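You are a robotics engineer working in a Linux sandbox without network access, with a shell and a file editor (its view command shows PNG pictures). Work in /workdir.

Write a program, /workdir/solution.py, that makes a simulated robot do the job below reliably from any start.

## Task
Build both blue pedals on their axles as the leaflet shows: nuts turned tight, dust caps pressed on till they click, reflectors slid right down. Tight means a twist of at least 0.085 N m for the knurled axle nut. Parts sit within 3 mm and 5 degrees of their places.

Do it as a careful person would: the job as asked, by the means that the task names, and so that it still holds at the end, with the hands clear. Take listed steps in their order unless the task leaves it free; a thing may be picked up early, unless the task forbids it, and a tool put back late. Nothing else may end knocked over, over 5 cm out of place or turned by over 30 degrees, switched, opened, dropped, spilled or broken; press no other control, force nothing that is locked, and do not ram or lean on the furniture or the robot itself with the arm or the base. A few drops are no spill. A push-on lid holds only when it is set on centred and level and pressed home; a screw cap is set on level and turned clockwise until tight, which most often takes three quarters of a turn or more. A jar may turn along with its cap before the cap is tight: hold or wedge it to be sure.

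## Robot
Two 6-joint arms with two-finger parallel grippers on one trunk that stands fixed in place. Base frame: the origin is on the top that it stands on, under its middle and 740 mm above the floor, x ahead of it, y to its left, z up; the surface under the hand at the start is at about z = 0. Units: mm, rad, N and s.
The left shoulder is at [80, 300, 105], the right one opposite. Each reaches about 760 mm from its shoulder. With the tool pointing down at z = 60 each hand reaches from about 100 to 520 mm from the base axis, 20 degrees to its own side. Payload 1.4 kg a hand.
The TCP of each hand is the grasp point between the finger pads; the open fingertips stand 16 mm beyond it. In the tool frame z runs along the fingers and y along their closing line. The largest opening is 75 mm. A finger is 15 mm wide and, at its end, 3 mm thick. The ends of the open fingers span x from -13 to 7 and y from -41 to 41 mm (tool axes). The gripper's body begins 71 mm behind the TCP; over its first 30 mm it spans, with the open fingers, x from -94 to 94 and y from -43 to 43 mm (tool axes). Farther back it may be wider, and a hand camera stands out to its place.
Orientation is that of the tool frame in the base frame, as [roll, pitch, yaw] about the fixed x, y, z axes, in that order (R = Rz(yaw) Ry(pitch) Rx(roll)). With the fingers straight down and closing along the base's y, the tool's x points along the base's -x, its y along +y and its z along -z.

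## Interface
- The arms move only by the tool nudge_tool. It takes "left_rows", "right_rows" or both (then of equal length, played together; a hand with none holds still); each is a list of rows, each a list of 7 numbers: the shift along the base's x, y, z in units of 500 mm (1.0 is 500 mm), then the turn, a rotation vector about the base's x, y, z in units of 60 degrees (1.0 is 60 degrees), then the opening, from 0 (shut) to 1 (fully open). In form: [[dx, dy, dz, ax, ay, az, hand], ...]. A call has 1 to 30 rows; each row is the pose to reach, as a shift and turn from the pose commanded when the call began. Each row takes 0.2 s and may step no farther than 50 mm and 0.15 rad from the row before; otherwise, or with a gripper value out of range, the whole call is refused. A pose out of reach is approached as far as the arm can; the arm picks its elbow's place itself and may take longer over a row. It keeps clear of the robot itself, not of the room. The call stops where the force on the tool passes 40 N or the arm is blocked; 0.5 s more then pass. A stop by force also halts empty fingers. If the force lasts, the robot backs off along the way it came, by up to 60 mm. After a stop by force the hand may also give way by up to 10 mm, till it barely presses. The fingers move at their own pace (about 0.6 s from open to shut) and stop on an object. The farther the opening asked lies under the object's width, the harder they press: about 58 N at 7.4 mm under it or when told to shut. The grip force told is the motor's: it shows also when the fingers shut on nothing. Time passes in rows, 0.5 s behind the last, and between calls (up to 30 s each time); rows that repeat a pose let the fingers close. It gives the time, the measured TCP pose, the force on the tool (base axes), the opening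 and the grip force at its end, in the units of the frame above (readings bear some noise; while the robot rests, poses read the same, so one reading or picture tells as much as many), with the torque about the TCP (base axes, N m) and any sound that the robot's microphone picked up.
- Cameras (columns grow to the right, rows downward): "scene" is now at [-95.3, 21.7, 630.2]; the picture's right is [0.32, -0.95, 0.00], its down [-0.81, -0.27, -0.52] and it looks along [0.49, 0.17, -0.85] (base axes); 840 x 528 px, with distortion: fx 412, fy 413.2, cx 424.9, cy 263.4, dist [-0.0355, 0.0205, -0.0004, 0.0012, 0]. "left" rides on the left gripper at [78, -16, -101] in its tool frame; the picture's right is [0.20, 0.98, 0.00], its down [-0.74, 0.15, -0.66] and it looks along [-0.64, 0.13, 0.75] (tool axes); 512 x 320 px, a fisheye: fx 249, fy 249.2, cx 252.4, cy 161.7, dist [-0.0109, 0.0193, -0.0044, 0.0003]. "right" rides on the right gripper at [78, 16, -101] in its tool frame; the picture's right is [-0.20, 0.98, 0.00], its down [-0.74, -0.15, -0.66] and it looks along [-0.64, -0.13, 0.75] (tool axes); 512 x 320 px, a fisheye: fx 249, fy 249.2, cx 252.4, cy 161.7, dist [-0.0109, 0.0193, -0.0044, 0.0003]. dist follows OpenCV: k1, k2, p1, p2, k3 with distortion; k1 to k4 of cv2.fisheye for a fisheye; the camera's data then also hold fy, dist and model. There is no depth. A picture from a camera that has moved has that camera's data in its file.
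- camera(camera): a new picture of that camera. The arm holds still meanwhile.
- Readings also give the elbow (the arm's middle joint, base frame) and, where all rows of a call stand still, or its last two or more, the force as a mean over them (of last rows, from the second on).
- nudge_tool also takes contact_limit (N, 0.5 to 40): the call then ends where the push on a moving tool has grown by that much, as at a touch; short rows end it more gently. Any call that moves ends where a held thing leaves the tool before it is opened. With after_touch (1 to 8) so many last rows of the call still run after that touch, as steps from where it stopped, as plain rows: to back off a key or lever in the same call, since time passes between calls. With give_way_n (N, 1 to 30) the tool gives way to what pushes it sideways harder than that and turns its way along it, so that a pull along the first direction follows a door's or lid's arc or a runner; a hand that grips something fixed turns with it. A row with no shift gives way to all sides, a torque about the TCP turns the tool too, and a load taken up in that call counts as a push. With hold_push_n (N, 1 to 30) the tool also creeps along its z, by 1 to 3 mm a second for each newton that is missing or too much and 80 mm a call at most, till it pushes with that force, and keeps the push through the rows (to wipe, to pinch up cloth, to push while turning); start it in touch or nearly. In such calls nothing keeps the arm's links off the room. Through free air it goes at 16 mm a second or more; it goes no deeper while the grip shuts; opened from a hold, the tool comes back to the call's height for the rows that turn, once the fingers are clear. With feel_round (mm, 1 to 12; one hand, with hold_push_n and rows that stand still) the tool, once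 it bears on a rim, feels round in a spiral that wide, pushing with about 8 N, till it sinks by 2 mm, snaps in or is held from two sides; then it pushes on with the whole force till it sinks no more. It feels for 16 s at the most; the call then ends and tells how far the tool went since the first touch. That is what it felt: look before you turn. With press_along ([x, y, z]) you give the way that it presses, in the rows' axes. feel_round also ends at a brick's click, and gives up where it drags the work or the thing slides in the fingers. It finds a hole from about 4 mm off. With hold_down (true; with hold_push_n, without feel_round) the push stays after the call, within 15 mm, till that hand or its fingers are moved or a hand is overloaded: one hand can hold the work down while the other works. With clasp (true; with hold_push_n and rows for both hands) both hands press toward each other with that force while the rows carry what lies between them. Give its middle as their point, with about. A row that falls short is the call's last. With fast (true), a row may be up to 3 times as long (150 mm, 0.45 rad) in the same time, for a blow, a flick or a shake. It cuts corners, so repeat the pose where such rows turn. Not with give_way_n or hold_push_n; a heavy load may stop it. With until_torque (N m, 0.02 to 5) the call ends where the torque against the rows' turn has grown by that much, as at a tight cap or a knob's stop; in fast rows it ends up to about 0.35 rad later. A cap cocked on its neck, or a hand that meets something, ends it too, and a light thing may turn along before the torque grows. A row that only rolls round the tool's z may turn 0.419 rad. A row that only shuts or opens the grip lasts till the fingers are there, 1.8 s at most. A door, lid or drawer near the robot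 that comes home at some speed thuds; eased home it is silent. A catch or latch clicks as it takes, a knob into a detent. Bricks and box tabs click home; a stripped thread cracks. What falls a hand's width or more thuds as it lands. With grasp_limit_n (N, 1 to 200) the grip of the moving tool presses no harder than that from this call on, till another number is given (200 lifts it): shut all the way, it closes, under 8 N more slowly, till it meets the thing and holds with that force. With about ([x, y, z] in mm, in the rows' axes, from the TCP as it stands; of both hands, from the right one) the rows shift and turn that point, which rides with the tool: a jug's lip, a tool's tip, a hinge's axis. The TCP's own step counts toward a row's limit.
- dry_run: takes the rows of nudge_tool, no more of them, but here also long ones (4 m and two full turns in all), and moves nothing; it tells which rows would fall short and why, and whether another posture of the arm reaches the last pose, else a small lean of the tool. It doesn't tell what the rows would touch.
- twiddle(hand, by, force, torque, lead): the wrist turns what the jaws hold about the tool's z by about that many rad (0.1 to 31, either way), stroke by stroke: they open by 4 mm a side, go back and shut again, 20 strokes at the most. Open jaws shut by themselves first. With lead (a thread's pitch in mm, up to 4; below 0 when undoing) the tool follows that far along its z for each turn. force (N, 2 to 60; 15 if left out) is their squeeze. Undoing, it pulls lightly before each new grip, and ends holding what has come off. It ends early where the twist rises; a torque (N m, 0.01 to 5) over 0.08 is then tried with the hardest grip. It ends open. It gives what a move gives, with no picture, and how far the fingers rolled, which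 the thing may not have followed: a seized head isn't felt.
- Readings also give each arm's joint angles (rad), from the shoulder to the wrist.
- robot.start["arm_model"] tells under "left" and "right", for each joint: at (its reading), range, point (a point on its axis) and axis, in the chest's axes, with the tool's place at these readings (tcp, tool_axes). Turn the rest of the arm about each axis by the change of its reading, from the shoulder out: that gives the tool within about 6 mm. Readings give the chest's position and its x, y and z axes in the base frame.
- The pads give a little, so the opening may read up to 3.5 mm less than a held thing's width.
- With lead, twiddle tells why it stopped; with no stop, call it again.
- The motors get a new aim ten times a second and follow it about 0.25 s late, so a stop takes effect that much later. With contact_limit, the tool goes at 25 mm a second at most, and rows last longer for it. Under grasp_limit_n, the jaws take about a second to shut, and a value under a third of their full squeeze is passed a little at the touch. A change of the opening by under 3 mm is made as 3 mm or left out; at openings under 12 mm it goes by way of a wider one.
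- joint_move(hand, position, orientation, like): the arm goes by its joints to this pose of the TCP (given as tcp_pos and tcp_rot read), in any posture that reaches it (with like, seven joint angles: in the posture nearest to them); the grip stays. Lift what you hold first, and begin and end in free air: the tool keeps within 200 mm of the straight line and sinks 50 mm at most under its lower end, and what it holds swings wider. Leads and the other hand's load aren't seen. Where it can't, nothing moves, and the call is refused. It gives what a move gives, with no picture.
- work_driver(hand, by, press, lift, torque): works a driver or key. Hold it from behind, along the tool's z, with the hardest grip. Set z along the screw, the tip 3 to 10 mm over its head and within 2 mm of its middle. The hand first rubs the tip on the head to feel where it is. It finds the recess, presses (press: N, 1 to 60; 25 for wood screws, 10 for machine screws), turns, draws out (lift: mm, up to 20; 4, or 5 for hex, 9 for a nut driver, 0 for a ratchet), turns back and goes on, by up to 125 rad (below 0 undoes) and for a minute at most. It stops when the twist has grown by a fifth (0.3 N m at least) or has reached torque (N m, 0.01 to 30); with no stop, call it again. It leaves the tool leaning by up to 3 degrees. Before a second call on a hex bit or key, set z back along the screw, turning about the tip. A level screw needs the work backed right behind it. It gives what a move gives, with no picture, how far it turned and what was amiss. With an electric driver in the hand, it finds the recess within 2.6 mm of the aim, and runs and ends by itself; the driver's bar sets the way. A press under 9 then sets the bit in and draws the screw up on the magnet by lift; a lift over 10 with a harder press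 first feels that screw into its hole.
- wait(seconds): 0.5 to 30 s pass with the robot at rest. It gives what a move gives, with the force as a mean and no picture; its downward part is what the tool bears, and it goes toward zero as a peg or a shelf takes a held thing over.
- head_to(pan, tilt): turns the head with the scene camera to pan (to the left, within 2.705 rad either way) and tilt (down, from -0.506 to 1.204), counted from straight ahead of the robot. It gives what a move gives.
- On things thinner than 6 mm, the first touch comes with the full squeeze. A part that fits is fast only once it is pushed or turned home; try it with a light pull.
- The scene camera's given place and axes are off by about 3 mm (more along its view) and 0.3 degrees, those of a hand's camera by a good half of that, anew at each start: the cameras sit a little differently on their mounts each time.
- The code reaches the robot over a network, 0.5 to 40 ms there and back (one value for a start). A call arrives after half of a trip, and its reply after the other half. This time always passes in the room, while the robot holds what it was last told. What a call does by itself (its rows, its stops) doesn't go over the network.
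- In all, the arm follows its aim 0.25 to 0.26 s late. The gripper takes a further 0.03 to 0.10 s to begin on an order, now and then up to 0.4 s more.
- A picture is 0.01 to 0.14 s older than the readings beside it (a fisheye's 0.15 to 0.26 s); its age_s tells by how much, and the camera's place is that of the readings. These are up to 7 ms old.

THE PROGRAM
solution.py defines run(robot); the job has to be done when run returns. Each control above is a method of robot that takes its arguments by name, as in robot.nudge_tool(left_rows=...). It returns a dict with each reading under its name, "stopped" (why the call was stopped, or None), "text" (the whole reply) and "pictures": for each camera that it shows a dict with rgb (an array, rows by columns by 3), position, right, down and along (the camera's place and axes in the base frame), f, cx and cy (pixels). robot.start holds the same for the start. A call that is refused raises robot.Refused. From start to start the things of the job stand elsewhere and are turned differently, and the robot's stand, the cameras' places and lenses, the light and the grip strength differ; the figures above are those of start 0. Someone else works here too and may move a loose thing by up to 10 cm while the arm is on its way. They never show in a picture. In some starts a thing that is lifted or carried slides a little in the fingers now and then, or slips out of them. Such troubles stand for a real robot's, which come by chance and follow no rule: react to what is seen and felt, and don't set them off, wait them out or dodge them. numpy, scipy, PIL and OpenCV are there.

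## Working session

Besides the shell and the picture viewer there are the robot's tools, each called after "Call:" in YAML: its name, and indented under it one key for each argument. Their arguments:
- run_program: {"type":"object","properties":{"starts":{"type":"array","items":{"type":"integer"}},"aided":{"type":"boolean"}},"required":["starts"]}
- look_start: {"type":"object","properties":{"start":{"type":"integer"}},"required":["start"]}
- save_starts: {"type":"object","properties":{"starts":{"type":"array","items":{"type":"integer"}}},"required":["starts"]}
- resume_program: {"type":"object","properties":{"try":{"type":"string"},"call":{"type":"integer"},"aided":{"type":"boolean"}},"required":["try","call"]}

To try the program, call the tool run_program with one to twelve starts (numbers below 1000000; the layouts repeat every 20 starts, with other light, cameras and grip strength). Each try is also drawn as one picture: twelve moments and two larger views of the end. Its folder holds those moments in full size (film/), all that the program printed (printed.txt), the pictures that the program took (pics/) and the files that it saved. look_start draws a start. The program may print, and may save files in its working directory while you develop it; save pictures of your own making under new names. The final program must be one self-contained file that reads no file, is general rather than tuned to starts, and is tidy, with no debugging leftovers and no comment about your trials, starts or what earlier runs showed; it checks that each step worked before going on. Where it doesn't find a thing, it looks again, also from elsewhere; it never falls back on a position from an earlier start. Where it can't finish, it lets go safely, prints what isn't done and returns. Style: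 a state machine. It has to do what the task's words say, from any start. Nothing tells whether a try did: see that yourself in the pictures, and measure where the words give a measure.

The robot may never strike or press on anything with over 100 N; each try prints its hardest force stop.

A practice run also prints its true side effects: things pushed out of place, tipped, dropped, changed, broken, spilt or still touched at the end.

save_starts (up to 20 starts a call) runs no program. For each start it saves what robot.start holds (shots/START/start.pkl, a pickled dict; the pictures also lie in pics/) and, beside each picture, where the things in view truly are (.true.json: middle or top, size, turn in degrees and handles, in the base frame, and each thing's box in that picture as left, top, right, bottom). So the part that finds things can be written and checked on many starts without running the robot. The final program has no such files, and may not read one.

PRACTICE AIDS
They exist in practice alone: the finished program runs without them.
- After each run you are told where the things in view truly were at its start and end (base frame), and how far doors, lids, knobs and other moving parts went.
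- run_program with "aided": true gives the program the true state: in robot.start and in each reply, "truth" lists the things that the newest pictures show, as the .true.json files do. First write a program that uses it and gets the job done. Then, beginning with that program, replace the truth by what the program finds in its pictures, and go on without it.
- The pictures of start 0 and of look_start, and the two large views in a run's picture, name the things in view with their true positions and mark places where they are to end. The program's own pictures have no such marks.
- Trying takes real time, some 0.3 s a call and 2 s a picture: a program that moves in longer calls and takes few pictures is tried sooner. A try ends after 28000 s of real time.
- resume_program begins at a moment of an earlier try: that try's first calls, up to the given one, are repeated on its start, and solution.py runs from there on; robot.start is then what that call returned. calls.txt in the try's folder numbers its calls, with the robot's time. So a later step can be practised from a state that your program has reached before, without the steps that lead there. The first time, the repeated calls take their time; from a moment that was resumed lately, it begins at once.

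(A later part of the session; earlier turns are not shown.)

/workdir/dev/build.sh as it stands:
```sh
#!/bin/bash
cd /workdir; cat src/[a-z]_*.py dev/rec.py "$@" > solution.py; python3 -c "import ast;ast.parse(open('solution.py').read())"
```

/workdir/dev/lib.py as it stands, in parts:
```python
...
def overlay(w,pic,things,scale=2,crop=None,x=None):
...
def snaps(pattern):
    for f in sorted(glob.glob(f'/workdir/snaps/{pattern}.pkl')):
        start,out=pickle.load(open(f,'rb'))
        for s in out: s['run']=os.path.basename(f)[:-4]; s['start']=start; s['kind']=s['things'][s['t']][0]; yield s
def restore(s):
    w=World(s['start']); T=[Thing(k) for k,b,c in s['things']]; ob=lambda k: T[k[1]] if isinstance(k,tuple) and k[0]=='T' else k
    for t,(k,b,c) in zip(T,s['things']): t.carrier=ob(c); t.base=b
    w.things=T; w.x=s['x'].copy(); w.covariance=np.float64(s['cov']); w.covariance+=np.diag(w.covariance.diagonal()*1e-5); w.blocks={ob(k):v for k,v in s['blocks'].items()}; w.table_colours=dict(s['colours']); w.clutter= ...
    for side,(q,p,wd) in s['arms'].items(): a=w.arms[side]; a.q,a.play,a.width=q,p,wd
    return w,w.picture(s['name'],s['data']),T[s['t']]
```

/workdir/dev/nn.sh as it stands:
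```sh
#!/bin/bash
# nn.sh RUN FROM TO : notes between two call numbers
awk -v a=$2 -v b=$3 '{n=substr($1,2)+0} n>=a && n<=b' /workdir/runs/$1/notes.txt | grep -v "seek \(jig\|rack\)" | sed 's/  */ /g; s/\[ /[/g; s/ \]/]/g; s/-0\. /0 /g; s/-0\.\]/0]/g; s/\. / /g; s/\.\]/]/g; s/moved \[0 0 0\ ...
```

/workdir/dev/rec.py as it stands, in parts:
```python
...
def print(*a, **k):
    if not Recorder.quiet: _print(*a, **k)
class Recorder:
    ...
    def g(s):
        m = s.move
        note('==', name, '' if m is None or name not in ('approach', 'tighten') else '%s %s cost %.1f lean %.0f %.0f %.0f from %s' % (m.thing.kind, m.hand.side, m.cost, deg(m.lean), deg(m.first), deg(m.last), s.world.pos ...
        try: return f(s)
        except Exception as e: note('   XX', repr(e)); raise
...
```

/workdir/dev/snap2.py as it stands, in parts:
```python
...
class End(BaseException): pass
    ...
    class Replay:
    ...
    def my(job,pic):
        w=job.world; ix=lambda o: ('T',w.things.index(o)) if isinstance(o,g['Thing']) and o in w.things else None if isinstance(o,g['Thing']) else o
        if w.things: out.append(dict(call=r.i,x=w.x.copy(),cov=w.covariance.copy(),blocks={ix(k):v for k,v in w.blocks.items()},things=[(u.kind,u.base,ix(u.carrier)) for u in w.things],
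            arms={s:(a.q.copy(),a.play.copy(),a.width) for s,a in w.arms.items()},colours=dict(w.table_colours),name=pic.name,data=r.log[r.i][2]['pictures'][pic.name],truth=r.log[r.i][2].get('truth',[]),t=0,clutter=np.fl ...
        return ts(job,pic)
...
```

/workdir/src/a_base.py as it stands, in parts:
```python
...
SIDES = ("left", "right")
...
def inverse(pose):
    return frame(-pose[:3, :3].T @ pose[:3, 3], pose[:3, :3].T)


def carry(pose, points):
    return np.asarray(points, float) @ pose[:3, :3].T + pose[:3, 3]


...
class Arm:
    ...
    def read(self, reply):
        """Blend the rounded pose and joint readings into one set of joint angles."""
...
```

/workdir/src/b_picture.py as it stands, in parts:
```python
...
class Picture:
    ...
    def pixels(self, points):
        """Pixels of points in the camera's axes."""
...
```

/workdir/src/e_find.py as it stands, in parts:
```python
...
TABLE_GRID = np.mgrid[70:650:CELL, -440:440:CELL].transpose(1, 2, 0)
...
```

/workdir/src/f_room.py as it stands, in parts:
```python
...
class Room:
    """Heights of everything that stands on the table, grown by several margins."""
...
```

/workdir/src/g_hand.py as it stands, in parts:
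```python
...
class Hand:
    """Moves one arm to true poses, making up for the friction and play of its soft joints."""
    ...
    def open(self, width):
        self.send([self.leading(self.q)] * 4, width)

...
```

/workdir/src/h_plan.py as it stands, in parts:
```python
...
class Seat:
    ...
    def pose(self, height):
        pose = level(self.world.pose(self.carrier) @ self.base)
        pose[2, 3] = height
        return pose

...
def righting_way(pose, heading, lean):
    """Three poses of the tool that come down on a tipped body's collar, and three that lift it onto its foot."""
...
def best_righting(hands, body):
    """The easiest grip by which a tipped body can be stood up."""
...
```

View /workdir/runs/028_start177/film.png

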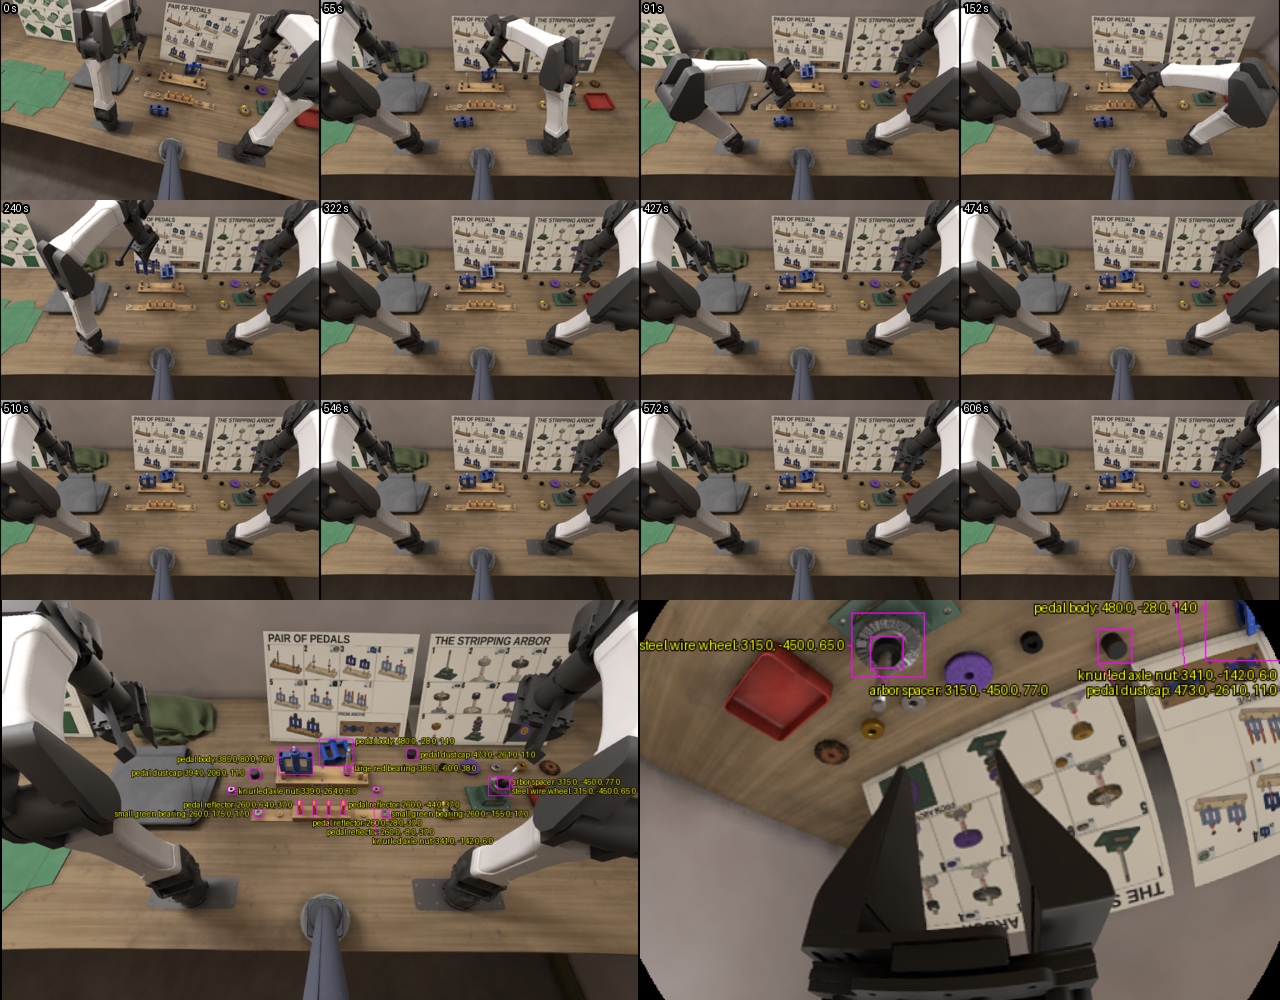

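Call:
run_program:
  starts: [183,188,177,182,185,187,189,190]
  aided: true

```text
start 183: the program ran to its end; ended at 641 s after 446 calls; force stops 0; side effects: none; picture: runs/029_start183/film.png
truly, at the start (base frame, mm): large red bearing middle [238.0, 171.0, 17.0], turned -96.0 degrees; pedal body middle [417.0, 227.0, 39.0], turned 175.0 degrees; small green bearing middle [243.0, 226.0, 17.0], turned -96.0 degrees; pedal reflector middle [232.0, 116.0, 37.0], turned -96.0 degrees; pedal reflector middle [228.0, 80.0, 37.0], turned -96.0 degrees; large red bearing middle [215.0, -48.0, 17.0], turned -96.0 degrees; pedal body middle [394.0, -179.0, 39.0], turned -5.0 degrees; small green bearing middle [209.0, -102.0, 17.0], turned -96.0 degrees; pedal reflector middle [224.0, 44.0, 37.0], turned -96.0 degrees; pedal reflector middle [221.0, 8.0, 37.0], turned -96.0 degrees; knurled axle nut middle [317.0, 46.0, 6.0], turned -163.0 degrees; pedal dust cap middle [318.0, 266.0, 11.0], turned 82.0 degrees; knurled axle nut middle [443.0, -134.0, 6.0], turned 12.0 degrees; pedal dust cap middle [278.0, -174.0, 11.0], turned -47.0 degrees; arbor spacer middle [425.0, -300.0, 6.0], turned -90.0 degrees; arbor spacer middle [315.0, -400.0, 77.0], turned -90.0 degrees
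truly, at the end (base frame, mm): pedal body middle [385.0, 130.0, 76.0], turned 90.0 degrees; small green bearing middle [243.0, 226.0, 17.0], turned -96.0 degrees; pedal reflector middle [232.0, 116.0, 37.0], turned -96.0 degrees; pedal reflector middle [228.0, 80.0, 37.0], turned -96.0 degrees; pedal body middle [385.0, -10.0, 76.0], turned 90.0 degrees; small green bearing middle [209.0, -102.0, 17.0], turned -96.0 degrees; pedal reflector middle [224.0, 44.0, 37.0], turned -96.0 degrees; pedal reflector middle [221.0, 8.0, 37.0], turned -96.0 degrees; knurled axle nut middle [317.0, 46.0, 6.0], turned -163.0 degrees; pedal dust cap middle [318.0, 266.0, 11.0], turned 82.0 degrees; knurled axle nut middle [443.0, -134.0, 6.0], turned 12.0 degrees; pedal dust cap middle [278.0, -174.0, 11.0], turned -47.0 degrees; arbor spacer middle [315.0, -400.0, 77.0], turned -90.0 degrees; steel wire wheel middle [315.0, -400.0, 65.0], turned -90.0 degrees; arbor flange middle [315.0, -400.0, 55.0], turned -90.0 degrees; folded grey shorts middle [356.0, 510.0, 24.0], turned -89.0 degrees
Both pedals are built.
real 735 s, cpu 57 s

start 188: the program ran to its end; ended at 673 s after 368 calls; force stops 0; side effects: none; picture: runs/029_start188/film.png
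truly, at the start (base frame, mm): large red bearing middle [243.0, 135.0, 17.0], turned -94.0 degrees; pedal body middle [414.0, 300.0, 39.0], turned -17.0 degrees; small green bearing middle [247.0, 190.0, 17.0], turned -94.0 degrees; pedal reflector middle [238.0, 80.0, 37.0], turned -94.0 degrees; pedal reflector middle [236.0, 44.0, 37.0], turned -94.0 degrees; large red bearing middle [226.0, -84.0, 17.0], turned -94.0 degrees; pedal body middle [476.0, -3.0, 39.0], turned 76.0 degrees; small green bearing middle [221.0, -139.0, 17.0], turned -94.0 degrees; pedal reflector middle [233.0, 8.0, 37.0], turned -94.0 degrees; pedal reflector middle [230.0, -28.0, 37.0], turned -94.0 degrees; knurled axle nut middle [310.0, 168.0, 6.0], turned 152.0 degrees; pedal dust cap middle [224.0, 258.0, 11.0], turned -106.0 degrees; knurled axle nut middle [334.0, -105.0, 6.0], turned 29.0 degrees; pedal dust cap middle [385.0, -162.0, 11.0], turned 117.0 degrees; arbor spacer middle [425.0, -300.0, 6.0], turned -90.0 degrees; arbor spacer middle [315.0, -400.0, 77.0], turned -90.0 degrees
truly, at the end (base frame, mm): pedal body middle [385.0, -10.0, 76.0], turned -90.0 degrees; small green bearing middle [247.0, 190.0, 17.0], turned -94.0 degrees; pedal reflector middle [238.0, 80.0, 37.0], turned -94.0 degrees; pedal reflector middle [236.0, 44.0, 37.0], turned -94.0 degrees; pedal body middle [385.0, 130.0, 76.0], turned 92.0 degrees; small green bearing middle [221.0, -139.0, 17.0], turned -94.0 degrees; pedal reflector middle [233.0, 8.0, 37.0], turned -94.0 degrees; pedal reflector middle [230.0, -28.0, 37.0], turned -94.0 degrees; knurled axle nut middle [310.0, 168.0, 6.0], turned 152.0 degrees; pedal dust cap middle [224.0, 258.0, 11.0], turned -106.0 degrees;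 knurled axle nut middle [334.0, -105.0, 6.0], turned 29.0 degrees; pedal dust cap middle [385.0, -162.0, 11.0], turned 117.0 degrees; arbor spacer middle [315.0, -400.0, 77.0], turned -90.0 degrees; steel wire wheel middle [315.0, -400.0, 65.0], turned -90.0 degrees; arbor flange middle [315.0, -400.0, 55.0], turned -90.0 degrees; folded grey shorts middle [356.0, 510.0, 24.0], turned -89.0 degrees
insert: the body catches at a height of 46 mm
stand_up: the body is not where it was
stand_up: stopped in row 17 (left hand): the held thing left the tool; the commanded pose is now the measured one
Both pedals are built.
real 742 s, cpu 60 s

start 177: the program ran to its end; ended at 595 s after 399 calls; force stops 0; side effects: none; picture: runs/029_start177/film.png
truly, at the start (base frame, mm): large red bearing middle [260.0, 120.0, 17.0], turned -90.0 degrees; pedal body middle [165.0, 90.0, 39.0], turned -87.0 degrees; small green bearing middle [260.0, 175.0, 17.0], turned -90.0 degrees; pedal reflector middle [260.0, 64.0, 37.0], turned -90.0 degrees; pedal reflector middle [260.0, 28.0, 37.0], turned -90.0 degrees; large red bearing middle [260.0, -100.0, 17.0], turned -90.0 degrees; pedal body middle [464.0, -37.0, 39.0], turned 104.0 degrees; small green bearing middle [260.0, -155.0, 17.0], turned -90.0 degrees; pedal reflector middle [260.0, -8.0, 37.0], turned -90.0 degrees; pedal reflector middle [260.0, -44.0, 37.0], turned -90.0 degrees; knurled axle nut middle [339.0, 264.0, 6.0], turned -30.0 degrees; pedal dust cap middle [394.0, 206.0, 11.0], turned -125.0 degrees; knurled axle nut middle [341.0, -142.0, 6.0], turned -59.0 degrees; pedal dust cap middle [473.0, -261.0, 11.0], turned 126.0 degrees; arbor spacer middle [425.0, -350.0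, 6.0], turned -90.0 degrees; brass wheel middle [275.0, -330.0, 6.0], turned -90.0 degrees
truly, at the end (base frame, mm): pedal body middle [385.0, 80.0, 76.0], turned -90.0 degrees; small green bearing middle [260.0, 175.0, 17.0], turned -90.0 degrees; pedal reflector middle [260.0, 64.0, 37.0], turned -90.0 degrees; pedal reflector middle [260.0, 28.0, 37.0], turned -90.0 degrees; large red bearing middle [385.0, -60.0, 38.0], turned -105.0 degrees; pedal body middle [474.0, -26.0, 14.0], turned 105.0 degrees; small green bearing middle [260.0, -155.0, 17.0], turned -90.0 degrees; pedal reflector middle [260.0, -8.0, 37.0], turned -90.0 degrees; pedal reflector middle [260.0, -44.0, 37.0], turned -90.0 degrees; knurled axle nut middle [339.0, 264.0, 6.0], turned -30.0 degrees; pedal dust cap middle [394.0, 206.0, 11.0], turned -125.0 degrees; knurled axle nut middle [341.0, -142.0, 6.0], turned -59.0 degrees; pedal dust cap middle [473.0, -261.0, 11.0], turned 126.0 degrees; arbor spacer middle [315.0, -450.0, 77.0], turned -90.0 degrees; steel wire wheel middle [315.0, -450.0, 65.0], turned -90.0 degrees; arbor flange middle [315.0, -450.0, 55.0], turned -90.0 degrees
choose: no hand can stand the body up
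choose: no hand can stand the body up
choose: no hand can stand the body up
choose: no hand can stand the body up
choose: no hand can stand the body up
choose: no hand can stand the body up
choose: no hand can stand the body up
choose: no hand can stand the body up
choose: no hand can stand the body up
choose: no hand can stand the body up
choose: no hand can stand the body up
choose: no hand can stand the body up
choose: no hand can stand the body up
choose: no hand can stand the body up
choose: no hand can stand the body up
choose: no hand can stand the body up
choose: no hand can stand the body up
choose: no hand can stand the body up
choose: no hand can stand the body up
choose: no hand can stand the body up
choose: no hand can stand the body up
choose: no hand can stand the body up
choose: no hand can stand the body up
choose: no hand can stand the body up
Not done: body
real 684 s, cpu 130 s

start 182: the program ran to its end; ended at 623 s after 1833 calls; force stops 0; side effects: none; picture: runs/029_start182/film.png
truly, at the start (base frame, mm): large red bearing middle [220.0, 19.0, 17.0], turned -89.0 degrees; pedal body middle [402.0, 55.0, 39.0], turned -89.0 degrees; small green bearing middle [219.0, 74.0, 17.0], turned -89.0 degrees; pedal reflector middle [220.0, -37.0, 37.0], turned -89.0 degrees; pedal reflector middle [221.0, -73.0, 37.0], turned -89.0 degrees; large red bearing middle [222.0, -201.0, 17.0], turned -89.0 degrees; pedal body middle [275.0, -112.0, 39.0], turned -89.0 degrees; small green bearing middle [222.0, -256.0, 17.0], turned -89.0 degrees; pedal reflector middle [221.0, -109.0, 37.0], turned -89.0 degrees; pedal reflector middle [221.0, -145.0, 37.0], turned -89.0 degrees; knurled axle nut middle [401.0, 133.0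, 6.0], turned -113.0 degrees; pedal dust cap middle [218.0, 201.0, 11.0], turned -8.0 degrees; knurled axle nut middle [402.0, -73.0, 6.0], turned 93.0 degrees; pedal dust cap middle [426.0, -179.0, 11.0], turned 125.0 degrees; arbor spacer middle [375.0, -400.0, 6.0], turned -90.0 degrees; folded grey shorts middle [306.0, 410.0, 24.0], turned -89.0 degrees
truly, at the end (base frame, mm): pedal body middle [335.0, 30.0, 76.0], turned -90.0 degrees; small green bearing middle [209.0, 75.0, 17.0], turned -90.0 degrees; pedal reflector middle [210.0, -36.0, 37.0], turned -90.0 degrees; pedal reflector middle [210.0, -72.0, 37.0], turned -90.0 degrees; large red bearing middle [335.0, -110.0, 38.0], turned -60.0 degrees; pedal body middle [257.0, -118.0, 27.0], turned -92.0 degrees; small green bearing middle [210.0, -255.0, 17.0], turned -89.0 degrees; pedal reflector middle [209.0, -107.0, 37.0], turned -90.0 degrees; pedal reflector middle [210.0, -144.0, 37.0], turned -90.0 degrees; knurled axle nut middle [401.0, 133.0, 6.0], turned -113.0 degrees; pedal dust cap middle [218.0, 201.0, 11.0], turned -8.0 degrees; knurled axle nut middle [402.0, -73.0, 6.0], turned 93.0 degrees; pedal dust cap middle [426.0, -179.0, 11.0], turned 125.0 degrees; arbor spacer middle [265.0, -500.0, 77.0], turned -90.0 degrees; steel wire wheel middle [265.0, -500.0, 65.0], turned -90.0 degrees; folded grey shorts middle [306.0, 410.0, 24.0], turned -89.0 degrees
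choose: no hand can stand the body up
choose: no hand can stand the body up
choose: no hand can stand the body up
choose: no hand can stand the body up
choose: no hand can stand the body up
choose: no hand can stand the body up
choose: no hand can stand the body up
choose: no hand can stand the body up
choose: no hand can stand the body up
choose: no hand can stand the body up
choose: no hand can stand the body up
choose: no hand can stand the body up
choose: no hand can stand the body up
choose: no hand can stand the body up
choose: no hand can stand the body up
choose: no hand can stand the body up
choose: no hand can stand the body up
choose: no hand can stand the body up
choose: no hand can stand the body up
choose: no hand can stand the body up
choose: no hand can stand the body up
choose: no hand can stand the body up
Not done: body
real 823 s, cpu 147 s

start 185: the program ran to its end; ended at 559 s after 371 calls; force stops 0; side effects: none; picture: runs/029_start185/film.png
truly, at the start (base frame, mm): large red bearing middle [230.0, 217.0, 17.0], turned -93.0 degrees; pedal body middle [468.0, 91.0, 39.0], turned -155.0 degrees; small green bearing middle [233.0, 272.0, 17.0], turned -93.0 degrees; pedal reflector middle [228.0, 161.0, 37.0], turned -93.0 degrees; pedal reflector middle [226.0, 125.0, 37.0], turned -93.0 degrees; large red bearing middle [219.0, -2.0, 17.0], turned -93.0 degrees; pedal body middle [406.0, -166.0, 39.0], turned -52.0 degrees; small green bearing middle [216.0, -57.0, 17.0], turned -93.0 degrees; pedal reflector middle [224.0, 89.0, 37.0], turned -93.0 degrees; pedal reflector middle [222.0, 53.0, 37.0], turned -93.0 degrees; knurled axle nut middle [440.0, 251.0, 6.0], turned -178.0 degrees; pedal dust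 cap middle [305.0, 193.0, 11.0], turned -166.0 degrees; knurled axle nut middle [426.0, -65.0, 6.0], turned -126.0 degrees; pedal dust cap middle [289.0, -80.0, 11.0], turned -128.0 degrees; arbor spacer middle [315.0, -350.0, 77.0], turned -90.0 degrees; steel wire wheel middle [315.0, -350.0, 65.0], turned -90.0 degrees
truly, at the end (base frame, mm): pedal body middle [385.0, 180.0, 76.0], turned -90.0 degrees; small green bearing middle [233.0, 272.0, 17.0], turned -93.0 degrees; pedal reflector middle [228.0, 161.0, 37.0], turned -93.0 degrees; pedal reflector middle [226.0, 125.0, 37.0], turned -93.0 degrees; pedal body middle [385.0, 40.0, 76.0], turned -90.0 degrees; small green bearing middle [216.0, -57.0, 17.0], turned -93.0 degrees; pedal reflector middle [224.0, 89.0, 37.0], turned -93.0 degrees; pedal reflector middle [222.0, 53.0, 37.0], turned -93.0 degrees; knurled axle nut middle [440.0, 251.0, 6.0], turned -178.0 degrees; pedal dust cap middle [305.0, 193.0, 11.0], turned -166.0 degrees; knurled axle nut middle [426.0, -65.0, 6.0], turned -126.0 degrees; pedal dust cap middle [289.0, -80.0, 11.0], turned -128.0 degrees; arbor spacer middle [315.0, -350.0, 77.0], turned -90.0 degrees; steel wire wheel middle [315.0, -350.0, 65.0], turned -90.0 degrees; arbor flange middle [425.0, -410.0, 5.0], turned -90.0 degrees; stripping disc middle [425.0, -330.0, 7.0], turned -90.0 degrees
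Both pedals are built.
real 606 s, cpu 69 s

start 187: the program ran to its end; ended at 529 s after 868 calls; force stops 0; side effects: none; picture: runs/029_start187/film.png
truly, at the start (base frame, mm): large red bearing middle [260.0, 165.0, 17.0], turned -92.0 degrees; pedal body middle [297.0, 309.0, 39.0], turned 172.0 degrees; small green bearing middle [263.0, 220.0, 17.0], turned -92.0 degrees; pedal reflector middle [258.0, 109.0, 37.0], turned -92.0 degrees; pedal reflector middle [256.0, 73.0, 37.0], turned -92.0 degrees; large red bearing middle [251.0, -55.0, 17.0], turned -92.0 degrees; pedal body middle [126.0, -37.0, 39.0], turned 31.0 degrees; small green bearing middle [248.0, -110.0, 17.0], turned -92.0 degrees; pedal reflector middle [255.0, 37.0, 37.0], turned -92.0 degrees; pedal reflector middle [253.0, 1.0, 37.0], turned -92.0 degrees; knurled axle nut middle [418.0, 235.0, 6.0], turned -111.0 degrees; pedal dust cap middle [432.0, 278.0, 11.0], turned 13.0 degrees; knurled axle nut middle [390.0, -173.0, 6.0], turned -178.0 degrees; pedal dust cap middle [346.0, -248.0, 11.0], turned -48.0 degrees; arbor spacer middle [425.0, -300.0, 6.0], turned -90.0 degrees; arbor spacer middle [315.0, -400.0, 77.0], turned -90.0 degrees
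truly, at the end (base frame, mm): pedal body middle [292.0, 253.0, 15.0], turned 177.0 degrees; small green bearing middle [263.0, 220.0, 17.0], turned -93.0 degrees; pedal reflector middle [258.0, 109.0, 37.0], turned -92.0 degrees; pedal reflector middle [256.0, 73.0, 37.0], turned -92.0 degrees; large red bearing middle [385.0, -10.0, 38.0], turned -105.0 degrees; pedal body middle [385.0, 130.0, 76.0], turned 90.0 degrees; small green bearing middle [248.0, -110.0, 17.0], turned -92.0 degrees; pedal reflector middle [255.0, 37.0, 37.0], turned -92.0 degrees; pedal reflector middle [253.0, 1.0, 37.0], turned -92.0 degrees; knurled axle nut middle [418.0, 235.0, 6.0], turned -111.0 degrees; pedal dust cap middle [432.0, 278.0, 11.0], turned 13.0 degrees; knurled axle nut middle [390.0, -173.0, 6.0], turned -178.0 degrees; pedal dust cap middle [346.0, -248.0, 11.0], turned -48.0 degrees; arbor spacer middle [315.0, -400.0, 77.0], turned -90.0 degrees; steel wire wheel middle [315.0, -400.0, 65.0], turned -90.0 degrees; arbor flange middle [315.0, -400.0, 55.0], turned -90.0 degrees
choose: no hand can stand the body up
choose: no hand can stand the body up
choose: no hand can stand the body up
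choose: no hand can stand the body up
choose: no hand can stand the body up
choose: no hand can stand the body up
choose: no hand can stand the body up
choose: no hand can stand the body up
choose: no hand can stand the body up
choose: no hand can stand the body up
choose: no hand can stand the body up
choose: no hand can stand the body up
choose: no hand can stand the body up
choose: no hand can stand the body up
choose: no hand can stand the body up
choose: no hand can stand the body up
choose: no hand can stand the body up
choose: no hand can stand the body up
choose: no hand can stand the body up
choose: no hand can stand the body up
choose: no hand can stand the body up
choose: no hand can stand the body up
choose: no hand can stand the body up
choose: no hand can stand the body up
Not done: body
real 627 s, cpu 117 s

start 189: the program ran to its end; ended at 587 s after 442 calls; force stops 0; side effects: none; picture: runs/029_start189/film.png
truly, at the start (base frame, mm): large red bearing middle [204.0, 181.0, 17.0], turned -92.0 degrees; pedal body middle [418.0, 260.0, 39.0], turned -46.0 degrees; small green bearing middle [205.0, 236.0, 17.0], turned -92.0 degrees; pedal reflector middle [202.0, 125.0, 37.0], turned -92.0 degrees; pedal reflector middle [201.0, 89.0, 37.0], turned -92.0 degrees; large red bearing middle [196.0, -39.0, 17.0], turned -92.0 degrees; pedal body middle [402.0, -138.0, 39.0], turned 177.0 degrees; small green bearing middle [195.0, -94.0, 17.0], turned -92.0 degrees; pedal reflector middle [199.0, 53.0, 37.0], turned -92.0 degrees; pedal reflector middle [198.0, 17.0, 37.0], turned -92.0 degrees; knurled axle nut middle [270.0, 233.0, 6.0], turned 134.0 degrees; pedal dust cap middle [376.0, 358.0, 11.0], turned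 71.0 degrees; knurled axle nut middle [303.0, -58.0, 6.0], turned -6.0 degrees; pedal dust cap middle [317.0, -157.0, 11.0], turned 69.0 degrees; arbor spacer middle [265.0, -350.0, 77.0], turned -90.0 degrees; steel wire wheel middle [265.0, -350.0, 65.0], turned -90.0 degrees
truly, at the end (base frame, mm): large red bearing middle [335.0, 40.0, 38.0], turned -127.0 degrees; pedal body middle [394.0, 232.0, 25.0], turned -50.0 degrees; small green bearing middle [205.0, 236.0, 17.0], turned -92.0 degrees; pedal reflector middle [202.0, 125.0, 37.0], turned -92.0 degrees; pedal reflector middle [201.0, 89.0, 37.0], turned -92.0 degrees; large red bearing middle [335.0, 180.0, 38.0], turned -45.0 degrees; pedal body middle [335.0, 40.0, 76.0], turned -90.0 degrees; small green bearing middle [195.0, -94.0, 17.0], turned -92.0 degrees; pedal reflector middle [199.0, 53.0, 37.0], turned -92.0 degrees; pedal reflector middle [198.0, 17.0, 37.0], turned -92.0 degrees; knurled axle nut middle [270.0, 233.0, 6.0], turned 134.0 degrees; pedal dust cap middle [376.0, 358.0, 11.0], turned 71.0 degrees; knurled axle nut middle [303.0, -58.0, 6.0], turned -6.0 degrees; pedal dust cap middle [317.0, -157.0, 11.0], turned 69.0 degrees; arbor spacer middle [265.0, -350.0, 77.0], turned -90.0 degrees; steel wire wheel middle [265.0, -350.0, 65.0], turned -90.0 degrees
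choose: no hand can stand the body up
choose: no hand can stand the body up
choose: no hand can stand the body up
choose: no hand can stand the body up
choose: no hand can stand the body up
choose: no hand can stand the body up
choose: no hand can stand the body up
choose: no hand can stand the body up
choose: no hand can stand the body up
choose: no hand can stand the body up
choose: no hand can stand the body up
choose: no hand can stand the body up
choose: no hand can stand the body up
choose: no hand can stand the body up
choose: no hand can stand the body up
choose: no hand can stand the body up
choose: no hand can stand the body up
choose: no hand can stand the body up
choose: no hand can stand the body up
choose: no hand can stand the body up
choose: no hand can stand the body up
choose: no hand can stand the body up
choose: no hand can stand the body up
choose: no hand can stand the body up
Not done: body
real 676 s, cpu 115 s

start 190: the program ran to its end; ended at 667 s after 1666 calls; force stops 0; side effects: none; picture: runs/029_start190/film.png
truly, at the start (base frame, mm): large red bearing middle [245.0, 244.0, 17.0], turned -88.0 degrees; pedal body middle [468.0, 285.0, 39.0], turned 4.0 degrees; small green bearing middle [244.0, 299.0, 17.0], turned -88.0 degrees; pedal reflector middle [247.0, 188.0, 37.0], turned -88.0 degrees; pedal reflector middle [249.0, 152.0, 37.0], turned -88.0 degrees; large red bearing middle [253.0, 24.0, 17.0], turned -88.0 degrees; pedal body middle [384.0, -177.0, 39.0], turned 158.0 degrees; small green bearing middle [255.0, -31.0, 17.0], turned -88.0 degrees; pedal reflector middle [250.0, 116.0, 37.0], turned -88.0 degrees; pedal reflector middle [251.0, 80.0, 37.0], turned -88.0 degrees; knurled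 axle nut middle [318.0, 156.0, 6.0], turned 6.0 degrees; pedal dust cap middle [334.0, 308.0, 11.0], turned -16.0 degrees; knurled axle nut middle [461.0, -114.0, 6.0], turned -93.0 degrees; pedal dust cap middle [246.0, -189.0, 11.0], turned 109.0 degrees; arbor spacer middle [425.0, -300.0, 6.0], turned -90.0 degrees; arbor spacer middle [315.0, -400.0, 77.0], turned -90.0 degrees
truly, at the end (base frame, mm): pedal body middle [385.0, -10.0, 76.0], turned -90.0 degrees; small green bearing middle [244.0, 299.0, 17.0], turned -88.0 degrees; pedal reflector middle [247.0, 188.0, 37.0], turned -88.0 degrees; pedal reflector middle [249.0, 152.0, 37.0], turned -88.0 degrees; pedal body middle [385.0, 130.0, 76.0], turned 90.0 degrees; small green bearing middle [255.0, -31.0, 17.0], turned -88.0 degrees; pedal reflector middle [250.0, 116.0, 37.0], turned -88.0 degrees; pedal reflector middle [251.0, 80.0, 37.0], turned -88.0 degrees; knurled axle nut middle [318.0, 156.0, 6.0], turned 6.0 degrees; pedal dust cap middle [334.0, 308.0, 11.0], turned -16.0 degrees; knurled axle nut middle [461.0, -114.0, 6.0], turned -93.0 degrees; pedal dust cap middle [246.0, -189.0, 11.0], turned 109.0 degrees; arbor spacer middle [315.0, -400.0, 77.0], turned -90.0 degrees; steel wire wheel middle [315.0, -400.0, 65.0], turned -90.0 degrees; arbor flange middle [315.0, -400.0, 55.0], turned -90.0 degrees; brass wheel middle [275.0, -280.0, 6.0], turned -90.0 degrees
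Both pedals are built.
real 835 s, cpu 76 s
```

```bash
cd /workdir && n=$(grep 'catches' runs/029_start188/notes.txt | head -1 | sed 's/#\([0-9]*\).*/\1/'); dev/nn.sh 029_start188 $((n-32)) $((n+22)) 170 | sed 's/ F \[.*\] w/ w/' | grep -v "== \(grasp\|bring\|align\)" | head -50; cat dev/snap2.py; cat dev/at.py | head -30
```

```text
#217 glide to z 83.0 miss [0.9 -0.6 0.5] w 40.7
#219 take body 0.58 at [478.9 -0.5 0.5] moved [-0.2 1.5 0.6] w 25.9 58.3 true-est [-2.9 -2.3 -0.5] z [0.0, 78.0] tilt 0 est 0.3
#221 seek body seen 0.71/0.73 at [475.3 1.8 15.1] true-est [-2.8 -1.2 -0.1] z [14.0, 94.0] tilt 1 est 1.2
#223 seek body seen 0.62/0.65 at [387.8 133 143.3] true-est [-2.9 -1.8 -0.3] z [143.0, 221.0] tilt 0 est 0.4
#232 seek body seen 0.65/0.68 at [387.2 131.3 131.4] true-est [-3.3 -2.1 -0.4] z [131.0, 210.0] tilt 0 est 0.3
#241 seek body seen 0.63/0.67 at [388.4 131.3 133.8] true-est [-3.2 -2.4 0.2] z [133.0, 212.0] tilt 1 est 0.4
#241 == insert 
#242 glide to z 204.2 miss [0.2 -1.3 -0.4] w 25.9
#243 glide to z 183.2 miss [0.7 -0.4 -0.3] w 25.6
#244 glide to z 162.2 miss [0.4 -0.1 -0.9] w 25.6
#245 glide to z 141.2 miss [0.8 -0.4 -0.4] w 25.6
#246 glide to z 120.2 miss [0.7 -0.3 11.8] w 25.6
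#247 glide to z 114.2 miss [1.1 -0.2 16.5] w 25.6
#248 glide to z 104.2 miss [1 -0.2 26] w 25.6
#249 glide to z 90.2 miss [0.7 0 38.3] w 25.6
#249 XX Trouble('the body catches at a height of 46 mm')
#249 == recover 
#252 seek body seen 0.11/0.61 at [383.4 135.2 146.2] moved [-5.4 3.2 0.2] [2.6 4.1 5.4] true-est [-3.9 -1.6 -0.1] z [143.0, 227.0] tilt 5 est 4.4
#256 seek body seen 0.60/0.62 at [388.2 131.9 131.5] true-est [-3.3 -2 0.5] z [132.0, 210.0] tilt 0 est 0.2
#263 seek body seen 0.58/0.60 at [388.6 131.9 131] true-est [-3.6 -1.9 0] z [131.0, 209.0] tilt 0 est 0.1
#270 seek body seen 0.60/0.62 at [388 131.2 132.8] true-est [-4 -2.3 0.2] z [133.0, 211.0] tilt 0 est 0.2
#270 == insert 
#271 glide to z 204.2 miss [0.4 -0.3 -1] w 25.6
"""saves the world at each take_stock"""
import sys,pickle,os,numpy as np
class End(BaseException): pass
def dump(run):
    g={}; exec(compile(open(f'/workdir/runs/{run}/solution.py').read(),'solution.py','exec'),g); g['print']=lambda *a,**k:None
    os.environ['N']=run.split('start')[1]; out=[]
    class Replay:
        Refused=ValueError
        def __init__(s): s.log=pickle.load(open(f'/workdir/runs/{run}/log.pkl','rb')); s.start=s.log[0][2]; s.i=0
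        def seen(s,*a): pass
        def __getattr__(s,n):
            def f(**k):
                s.i+=1
                if s.i>=len(s.log) or s.log[s.i][0]!=n: raise End()
                return s.log[s.i][2]
            return f
    r=Replay(); ts=g['Job'].take_stock
    def my(job,pic):
        w=job.world; ix=lambda o: ('T',w.things.index(o)) if isinstance(o,g['Thing']) and o in w.things else None if isinstance(o,g['Thing']) else o
        if w.things: out.append(dict(call=r.i,x=w.x.copy(),cov=w.covariance.copy(),blocks={ix(k):v for k,v in w.blocks.items()},things=[(u.kind,u.base,ix(u.carrier)) for u in w.things],
            arms={s:(a.q.copy(),a.play.copy(),a.width) for s,a in w.arms.items()},colours=dict(w.table_colours),name=pic.name,data=r.log[r.i][2]['pictures'][pic.name],truth=r.log[r.i][2].get('truth',[]),t=0,clutter=np.float16(w.clutter)))
        return ts(job,pic)
    g['Job'].take_stock=my
    try: g['run'](r)
    except End: pass
    pickle.dump((r.start,out),open(f'/workdir/snaps/T{run}.pkl','wb')); print(run,len(out),'of',r.i,len(r.log))
for run in sys.argv[1:]: dump(run)
"""at(run, call): replays a run's own program up to a call; gives its globals and its Job"""
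import pickle,numpy as np
class End(BaseException): pass
def at(run,call):
    g={}; exec(compile(open(f'/workdir/runs/{run}/solution.py').read(),'solution.py','exec'),g); g['print']=lambda *a,**k:None
    class Replay:
        Refused=ValueError
        def __init__(s): s.log=pickle.load(open(f'/workdir/runs/{run}/log.pkl','rb')); s.start=s.log[0][2]; s.i=0
        def seen(s,*a): pass
        def __getattr__(s,n):
            def f(**k):
                s.i+=1
                if s.i>call or s.log[s.i][0]!=n: print('ends at',s.i,n); raise End()
                return s.log[s.i][2]
            return f
    jobs=[]; init=g['Job'].__init__
    def myinit(j,r): init(j,r); jobs.append(j)
    g['Job'].__init__=myinit
    try: g['run'](Replay())
    except End: pass
    return g,jobs[0]
```

```bash
cd /workdir && export OMP_NUM_THREADS=1 OPENBLAS_NUM_THREADS=1 && cat > dev/snap3.py <<'EOF'
import sys
s=open('/workdir/dev/snap2.py').read()
s=s.replace("r=Replay(); ts=g['Job'].take_stock","r=Replay(); br=g['best_righting']")
s=s.replace("def my(job,pic):\n        w=job.world;","def my(hands,body):\n        try: return br(hands,body)\n        except g['Trouble']: pass\n        i=max(j for j in range(r.i+1) if r.log[j][0]=='camera' and 'scene' in r.log[j][2]['pictures'])\n        w=hands[0].world;")
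s=s.replace("name=pic.name,data=r.log[r.i][2]['pictures'][pic.name],truth=r.log[r.i][2].get('truth',[]),t=0","name='scene',data=r.log[i][2]['pictures']['scene'],truth=r.log[i][2].get('truth',[]),t=w.things.index(body)")
s=s.replace("return ts(job,pic)","raise End()").replace("g['Job'].take_stock=my","g['best_righting']=my").replace("snaps/T","snaps/R")
exec(s)
EOF
(timeout 280 python3 dev/snap3.py 027_start174 029_start177 029_start189 & timeout 280 python3 dev/snap3.py 029_start182 029_start187; wait); cat dev/lib.py | head -40
```

```text
029_start182 1 of 825 1834
029_start187 1 of 380 869
027_start174 1 of 374 504
029_start177 1 of 270 400
029_start189 1 of 313 443
import pickle,sys,time,glob,json,os
for f in sorted(glob.glob('/workdir/src/[a-z]_*.py')): exec(compile(open(f).read(),f,'exec'))
sys.path.insert(0,'/workdir/dev'); from sheet import sheet
np.set_printoptions(precision=2, suppress=True, linewidth=200)
rad=np.radians; deg=np.degrees
def overlay(w,pic,things,scale=2,crop=None,x=None):
    x=w.x if x is None else x
    im=(255*np.clip(pic.rgb[:,:,::-1]/255,0,1)**.8).astype(np.uint8); o=np.zeros(2)
    if crop is not None:
        x0,y0,x1,y1=[int(v) for v in crop]; im=cv2.copyMakeBorder(im,200,200,200,200,0)[y0+200:y1+200,x0+200:x1+200]; o=np.array([x0,y0])
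    im=cv2.resize(im,None,fx=scale,fy=scale,interpolation=cv2.INTER_CUBIC)
    E=w.edges(pic,things,x)
    if E.count:
        px,inw,_,_=w.linearised(pic,things,E,x,{}); off,pl=w.offsets(pic,E,px,inw,2.5)
        for p,d,s in zip(px,off,pl):
            c=(0,255,0) if abs(d)<.7 and s>.4 else (0,255,255) if s>.4 else (0,0,255)
            cv2.circle(im,tuple((((p-o+.5)*scale-.5)*16).astype(int).tolist()),14,c,-1,cv2.LINE_AA,4)
    return im
NAMES={'large red bearing':'red','small green bearing':'green','pedal body':'body','pedal reflector':'reflector','knurled axle nut':'nut','pedal dust cap':'cap'}
def truth(s):
    T={}
    for f in glob.glob(f'/workdir/shots/{s%20}/pics/000_*.true.json'):
        for t in json.load(open(f))['things']:
            if 'centre' in t: T[(NAMES.get(t['name'],t['name']),)+tuple(t['centre'])]=t.get('yaw',0)
    return [k+(v,) for k,v in T.items()]
def snaps(pattern):
    for f in sorted(glob.glob(f'/workdir/snaps/{pattern}.pkl')):
        start,out=pickle.load(open(f,'rb'))
        for s in out: s['run']=os.path.basename(f)[:-4]; s['start']=start; s['kind']=s['things'][s['t']][0]; yield s
def restore(s):
    w=World(s['start']); T=[Thing(k) for k,b,c in s['things']]; ob=lambda k: T[k[1]] if isinstance(k,tuple) and k[0]=='T' else k
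    for t,(k,b,c) in zip(T,s['things']): t.carrier=ob(c); t.base=b
    w.things=T; w.x=s['x'].copy(); w.covariance=np.float64(s['cov']); w.covariance+=np.diag(w.covariance.diagonal()*1e-5); w.blocks={ob(k):v for k,v in s['blocks'].items()}; w.table_colours=dict(s['colours']); w.clutter=np.float32(s['clutter'])
    for side,(q,p,wd) in s['arms'].items(): a=w.arms[side]; a.q,a.play,a.width=q,p,wd
    return w,w.picture(s['name'],s['data']),T[s['t']]
```

```bash
cd /workdir && export OMP_NUM_THREADS=1 OPENBLAS_NUM_THREADS=1 && cat > dev/t_right2.py <<'EOF'
exec(open('/workdir/dev/lib.py').read())
class Dry:
    def dry_run(s,**k): return dict(text='')
ims=[]
for s in snaps('R0*'):
    w,pic,t=restore(s); H=[Hand(Dry(),w,k) for k in SIDES]; P=w.pose(t); print(s['run'],'mid',carry(P,(0,0,39)),'z',P[:3,2],'x',P[:3,0],[(u['centre'],u.get('tilt')) for u in s['truth'] if u['name']=='pedal body'])
    c=pic.pixels(carry(inverse(w.pose(pic))@P,[(0,0,50)]))[0]; ims.append(overlay(w,pic,[t],3,(c[0]-50,c[1]-50,c[0]+50,c[1]+50)))
    cl=w.clutter
    for tag,room_,clut in(('as is',14,cl),('narrow',8,cl),('no clutter',14,cl*0),('both',8,cl*0)):
        FINGER_ROOM=room_; w.clutter=clut
        try: m=best_righting(H,t); print('   ',tag,m.hand.side,'%.0f %.0f cost %.1f'%(deg(m.lean),deg(m.first),m.cost),righting_way(P,m.first,m.lean)[0][2,:3])
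        except Trouble: print('   ',tag,'NONE')
    w.clutter=cl; hh=Room(w,[t]).heights[0]; im=cv2.applyColorMap(np.uint8(np.clip(hh*2.5,0,255)),cv2.COLORMAP_VIRIDIS)
    for p in carry(P,[(0,0,z) for z in range(0,78,4)]+[(x,0,76) for x in range(-20,21,4)]): im[tuple(np.int32((p[:2]-TABLE_GRID[0,0])/2))]=(0,0,255)
    i,j=np.int32((carry(P,(0,0,50))[:2]-TABLE_GRID[0,0])/2); im=cv2.copyMakeBorder(im,50,50,50,50,0)[i:i+100,j:j+100][::-1,::-1]; ims[-1]=np.vstack([cv2.resize(ims[-1],(300,300)),cv2.resize(im,(300,300),interpolation=0)])
cv2.imwrite('/workdir/v/r2.png',np.hstack(ims))
EOF
timeout 500 python3 dev/t_right2.py
```

```text
R027_start174 mid [434.62 -63.88  16.12] z [ 0.99  0.11 -0.04] x [-0.11  0.99 -0.03] [([335.0, 80.0, 76.0], 0), ([436.0, -70.0, 14.0], 91)]
    as is left 132 -90 cost 3.5 [-0.64 -0.03 -0.77]
    narrow left 132 -90 cost 3.5 [-0.64 -0.03 -0.77]
    no clutter right 102 -90 cost -2.2 [-0.17 -0.03 -0.99]
    both right 102 -90 cost -2.2 [-0.17 -0.03 -0.99]
R029_start177 mid [477.44 -29.83  12.98] z [ 0.96  0.27 -0.03] x [-0.27  0.96  0.02] [([385.0, 80.0, 76.0], 0), ([474.0, -26.0, 14.0], 91)]
    as is NONE
    narrow NONE
    no clutter right 114 -90 cost -1.4 [-0.38  0.02 -0.93]
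    both right 114 -90 cost -1.4 [-0.38  0.02 -0.93]
R029_start182 mid [ 253.99 -119.82   28.11] z [-0.94  0.03  0.35] x [-0.03 -1.    0.01] [([335.0, 30.0, 76.0], 0), ([257.0, -118.0, 27.0], 71)]
    as is NONE
    narrow left -42 105 cost 0.5 [-0.43 -0.26 -0.86]
    no clutter NONE
    both left -42 105 cost 0.5 [-0.43 -0.26 -0.86]
R029_start187 mid [290.13 253.13  17.15] z [-0.04 -1.    0.  ] x [ 1.   -0.04 -0.08] [([292.0, 253.0, 15.0], 90), ([385.0, 130.0, 76.0], 0)]
    as is NONE
    narrow NONE
    no clutter NONE
    both NONE
R029_start189 mid [395.68 236.    22.94] z [-0.74 -0.62  0.26] x [ 0.63 -0.77 -0.05] [([394.0, 232.0, 25.0], 75), ([335.0, 40.0, 76.0], 0)]
    as is NONE
    narrow NONE
    no clutter NONE
    both NONE
```

View /workdir/v/r2.png

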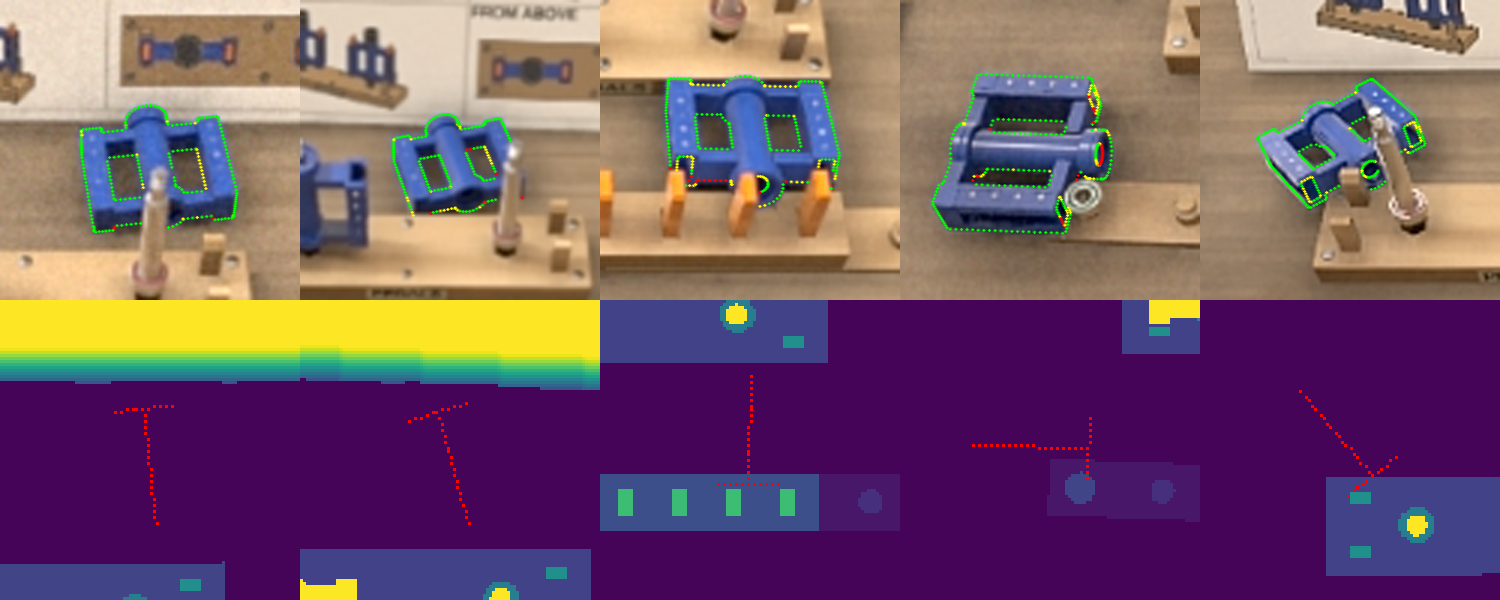

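```bash
cd /workdir && dev/build.sh
```

```text
(no output)
```

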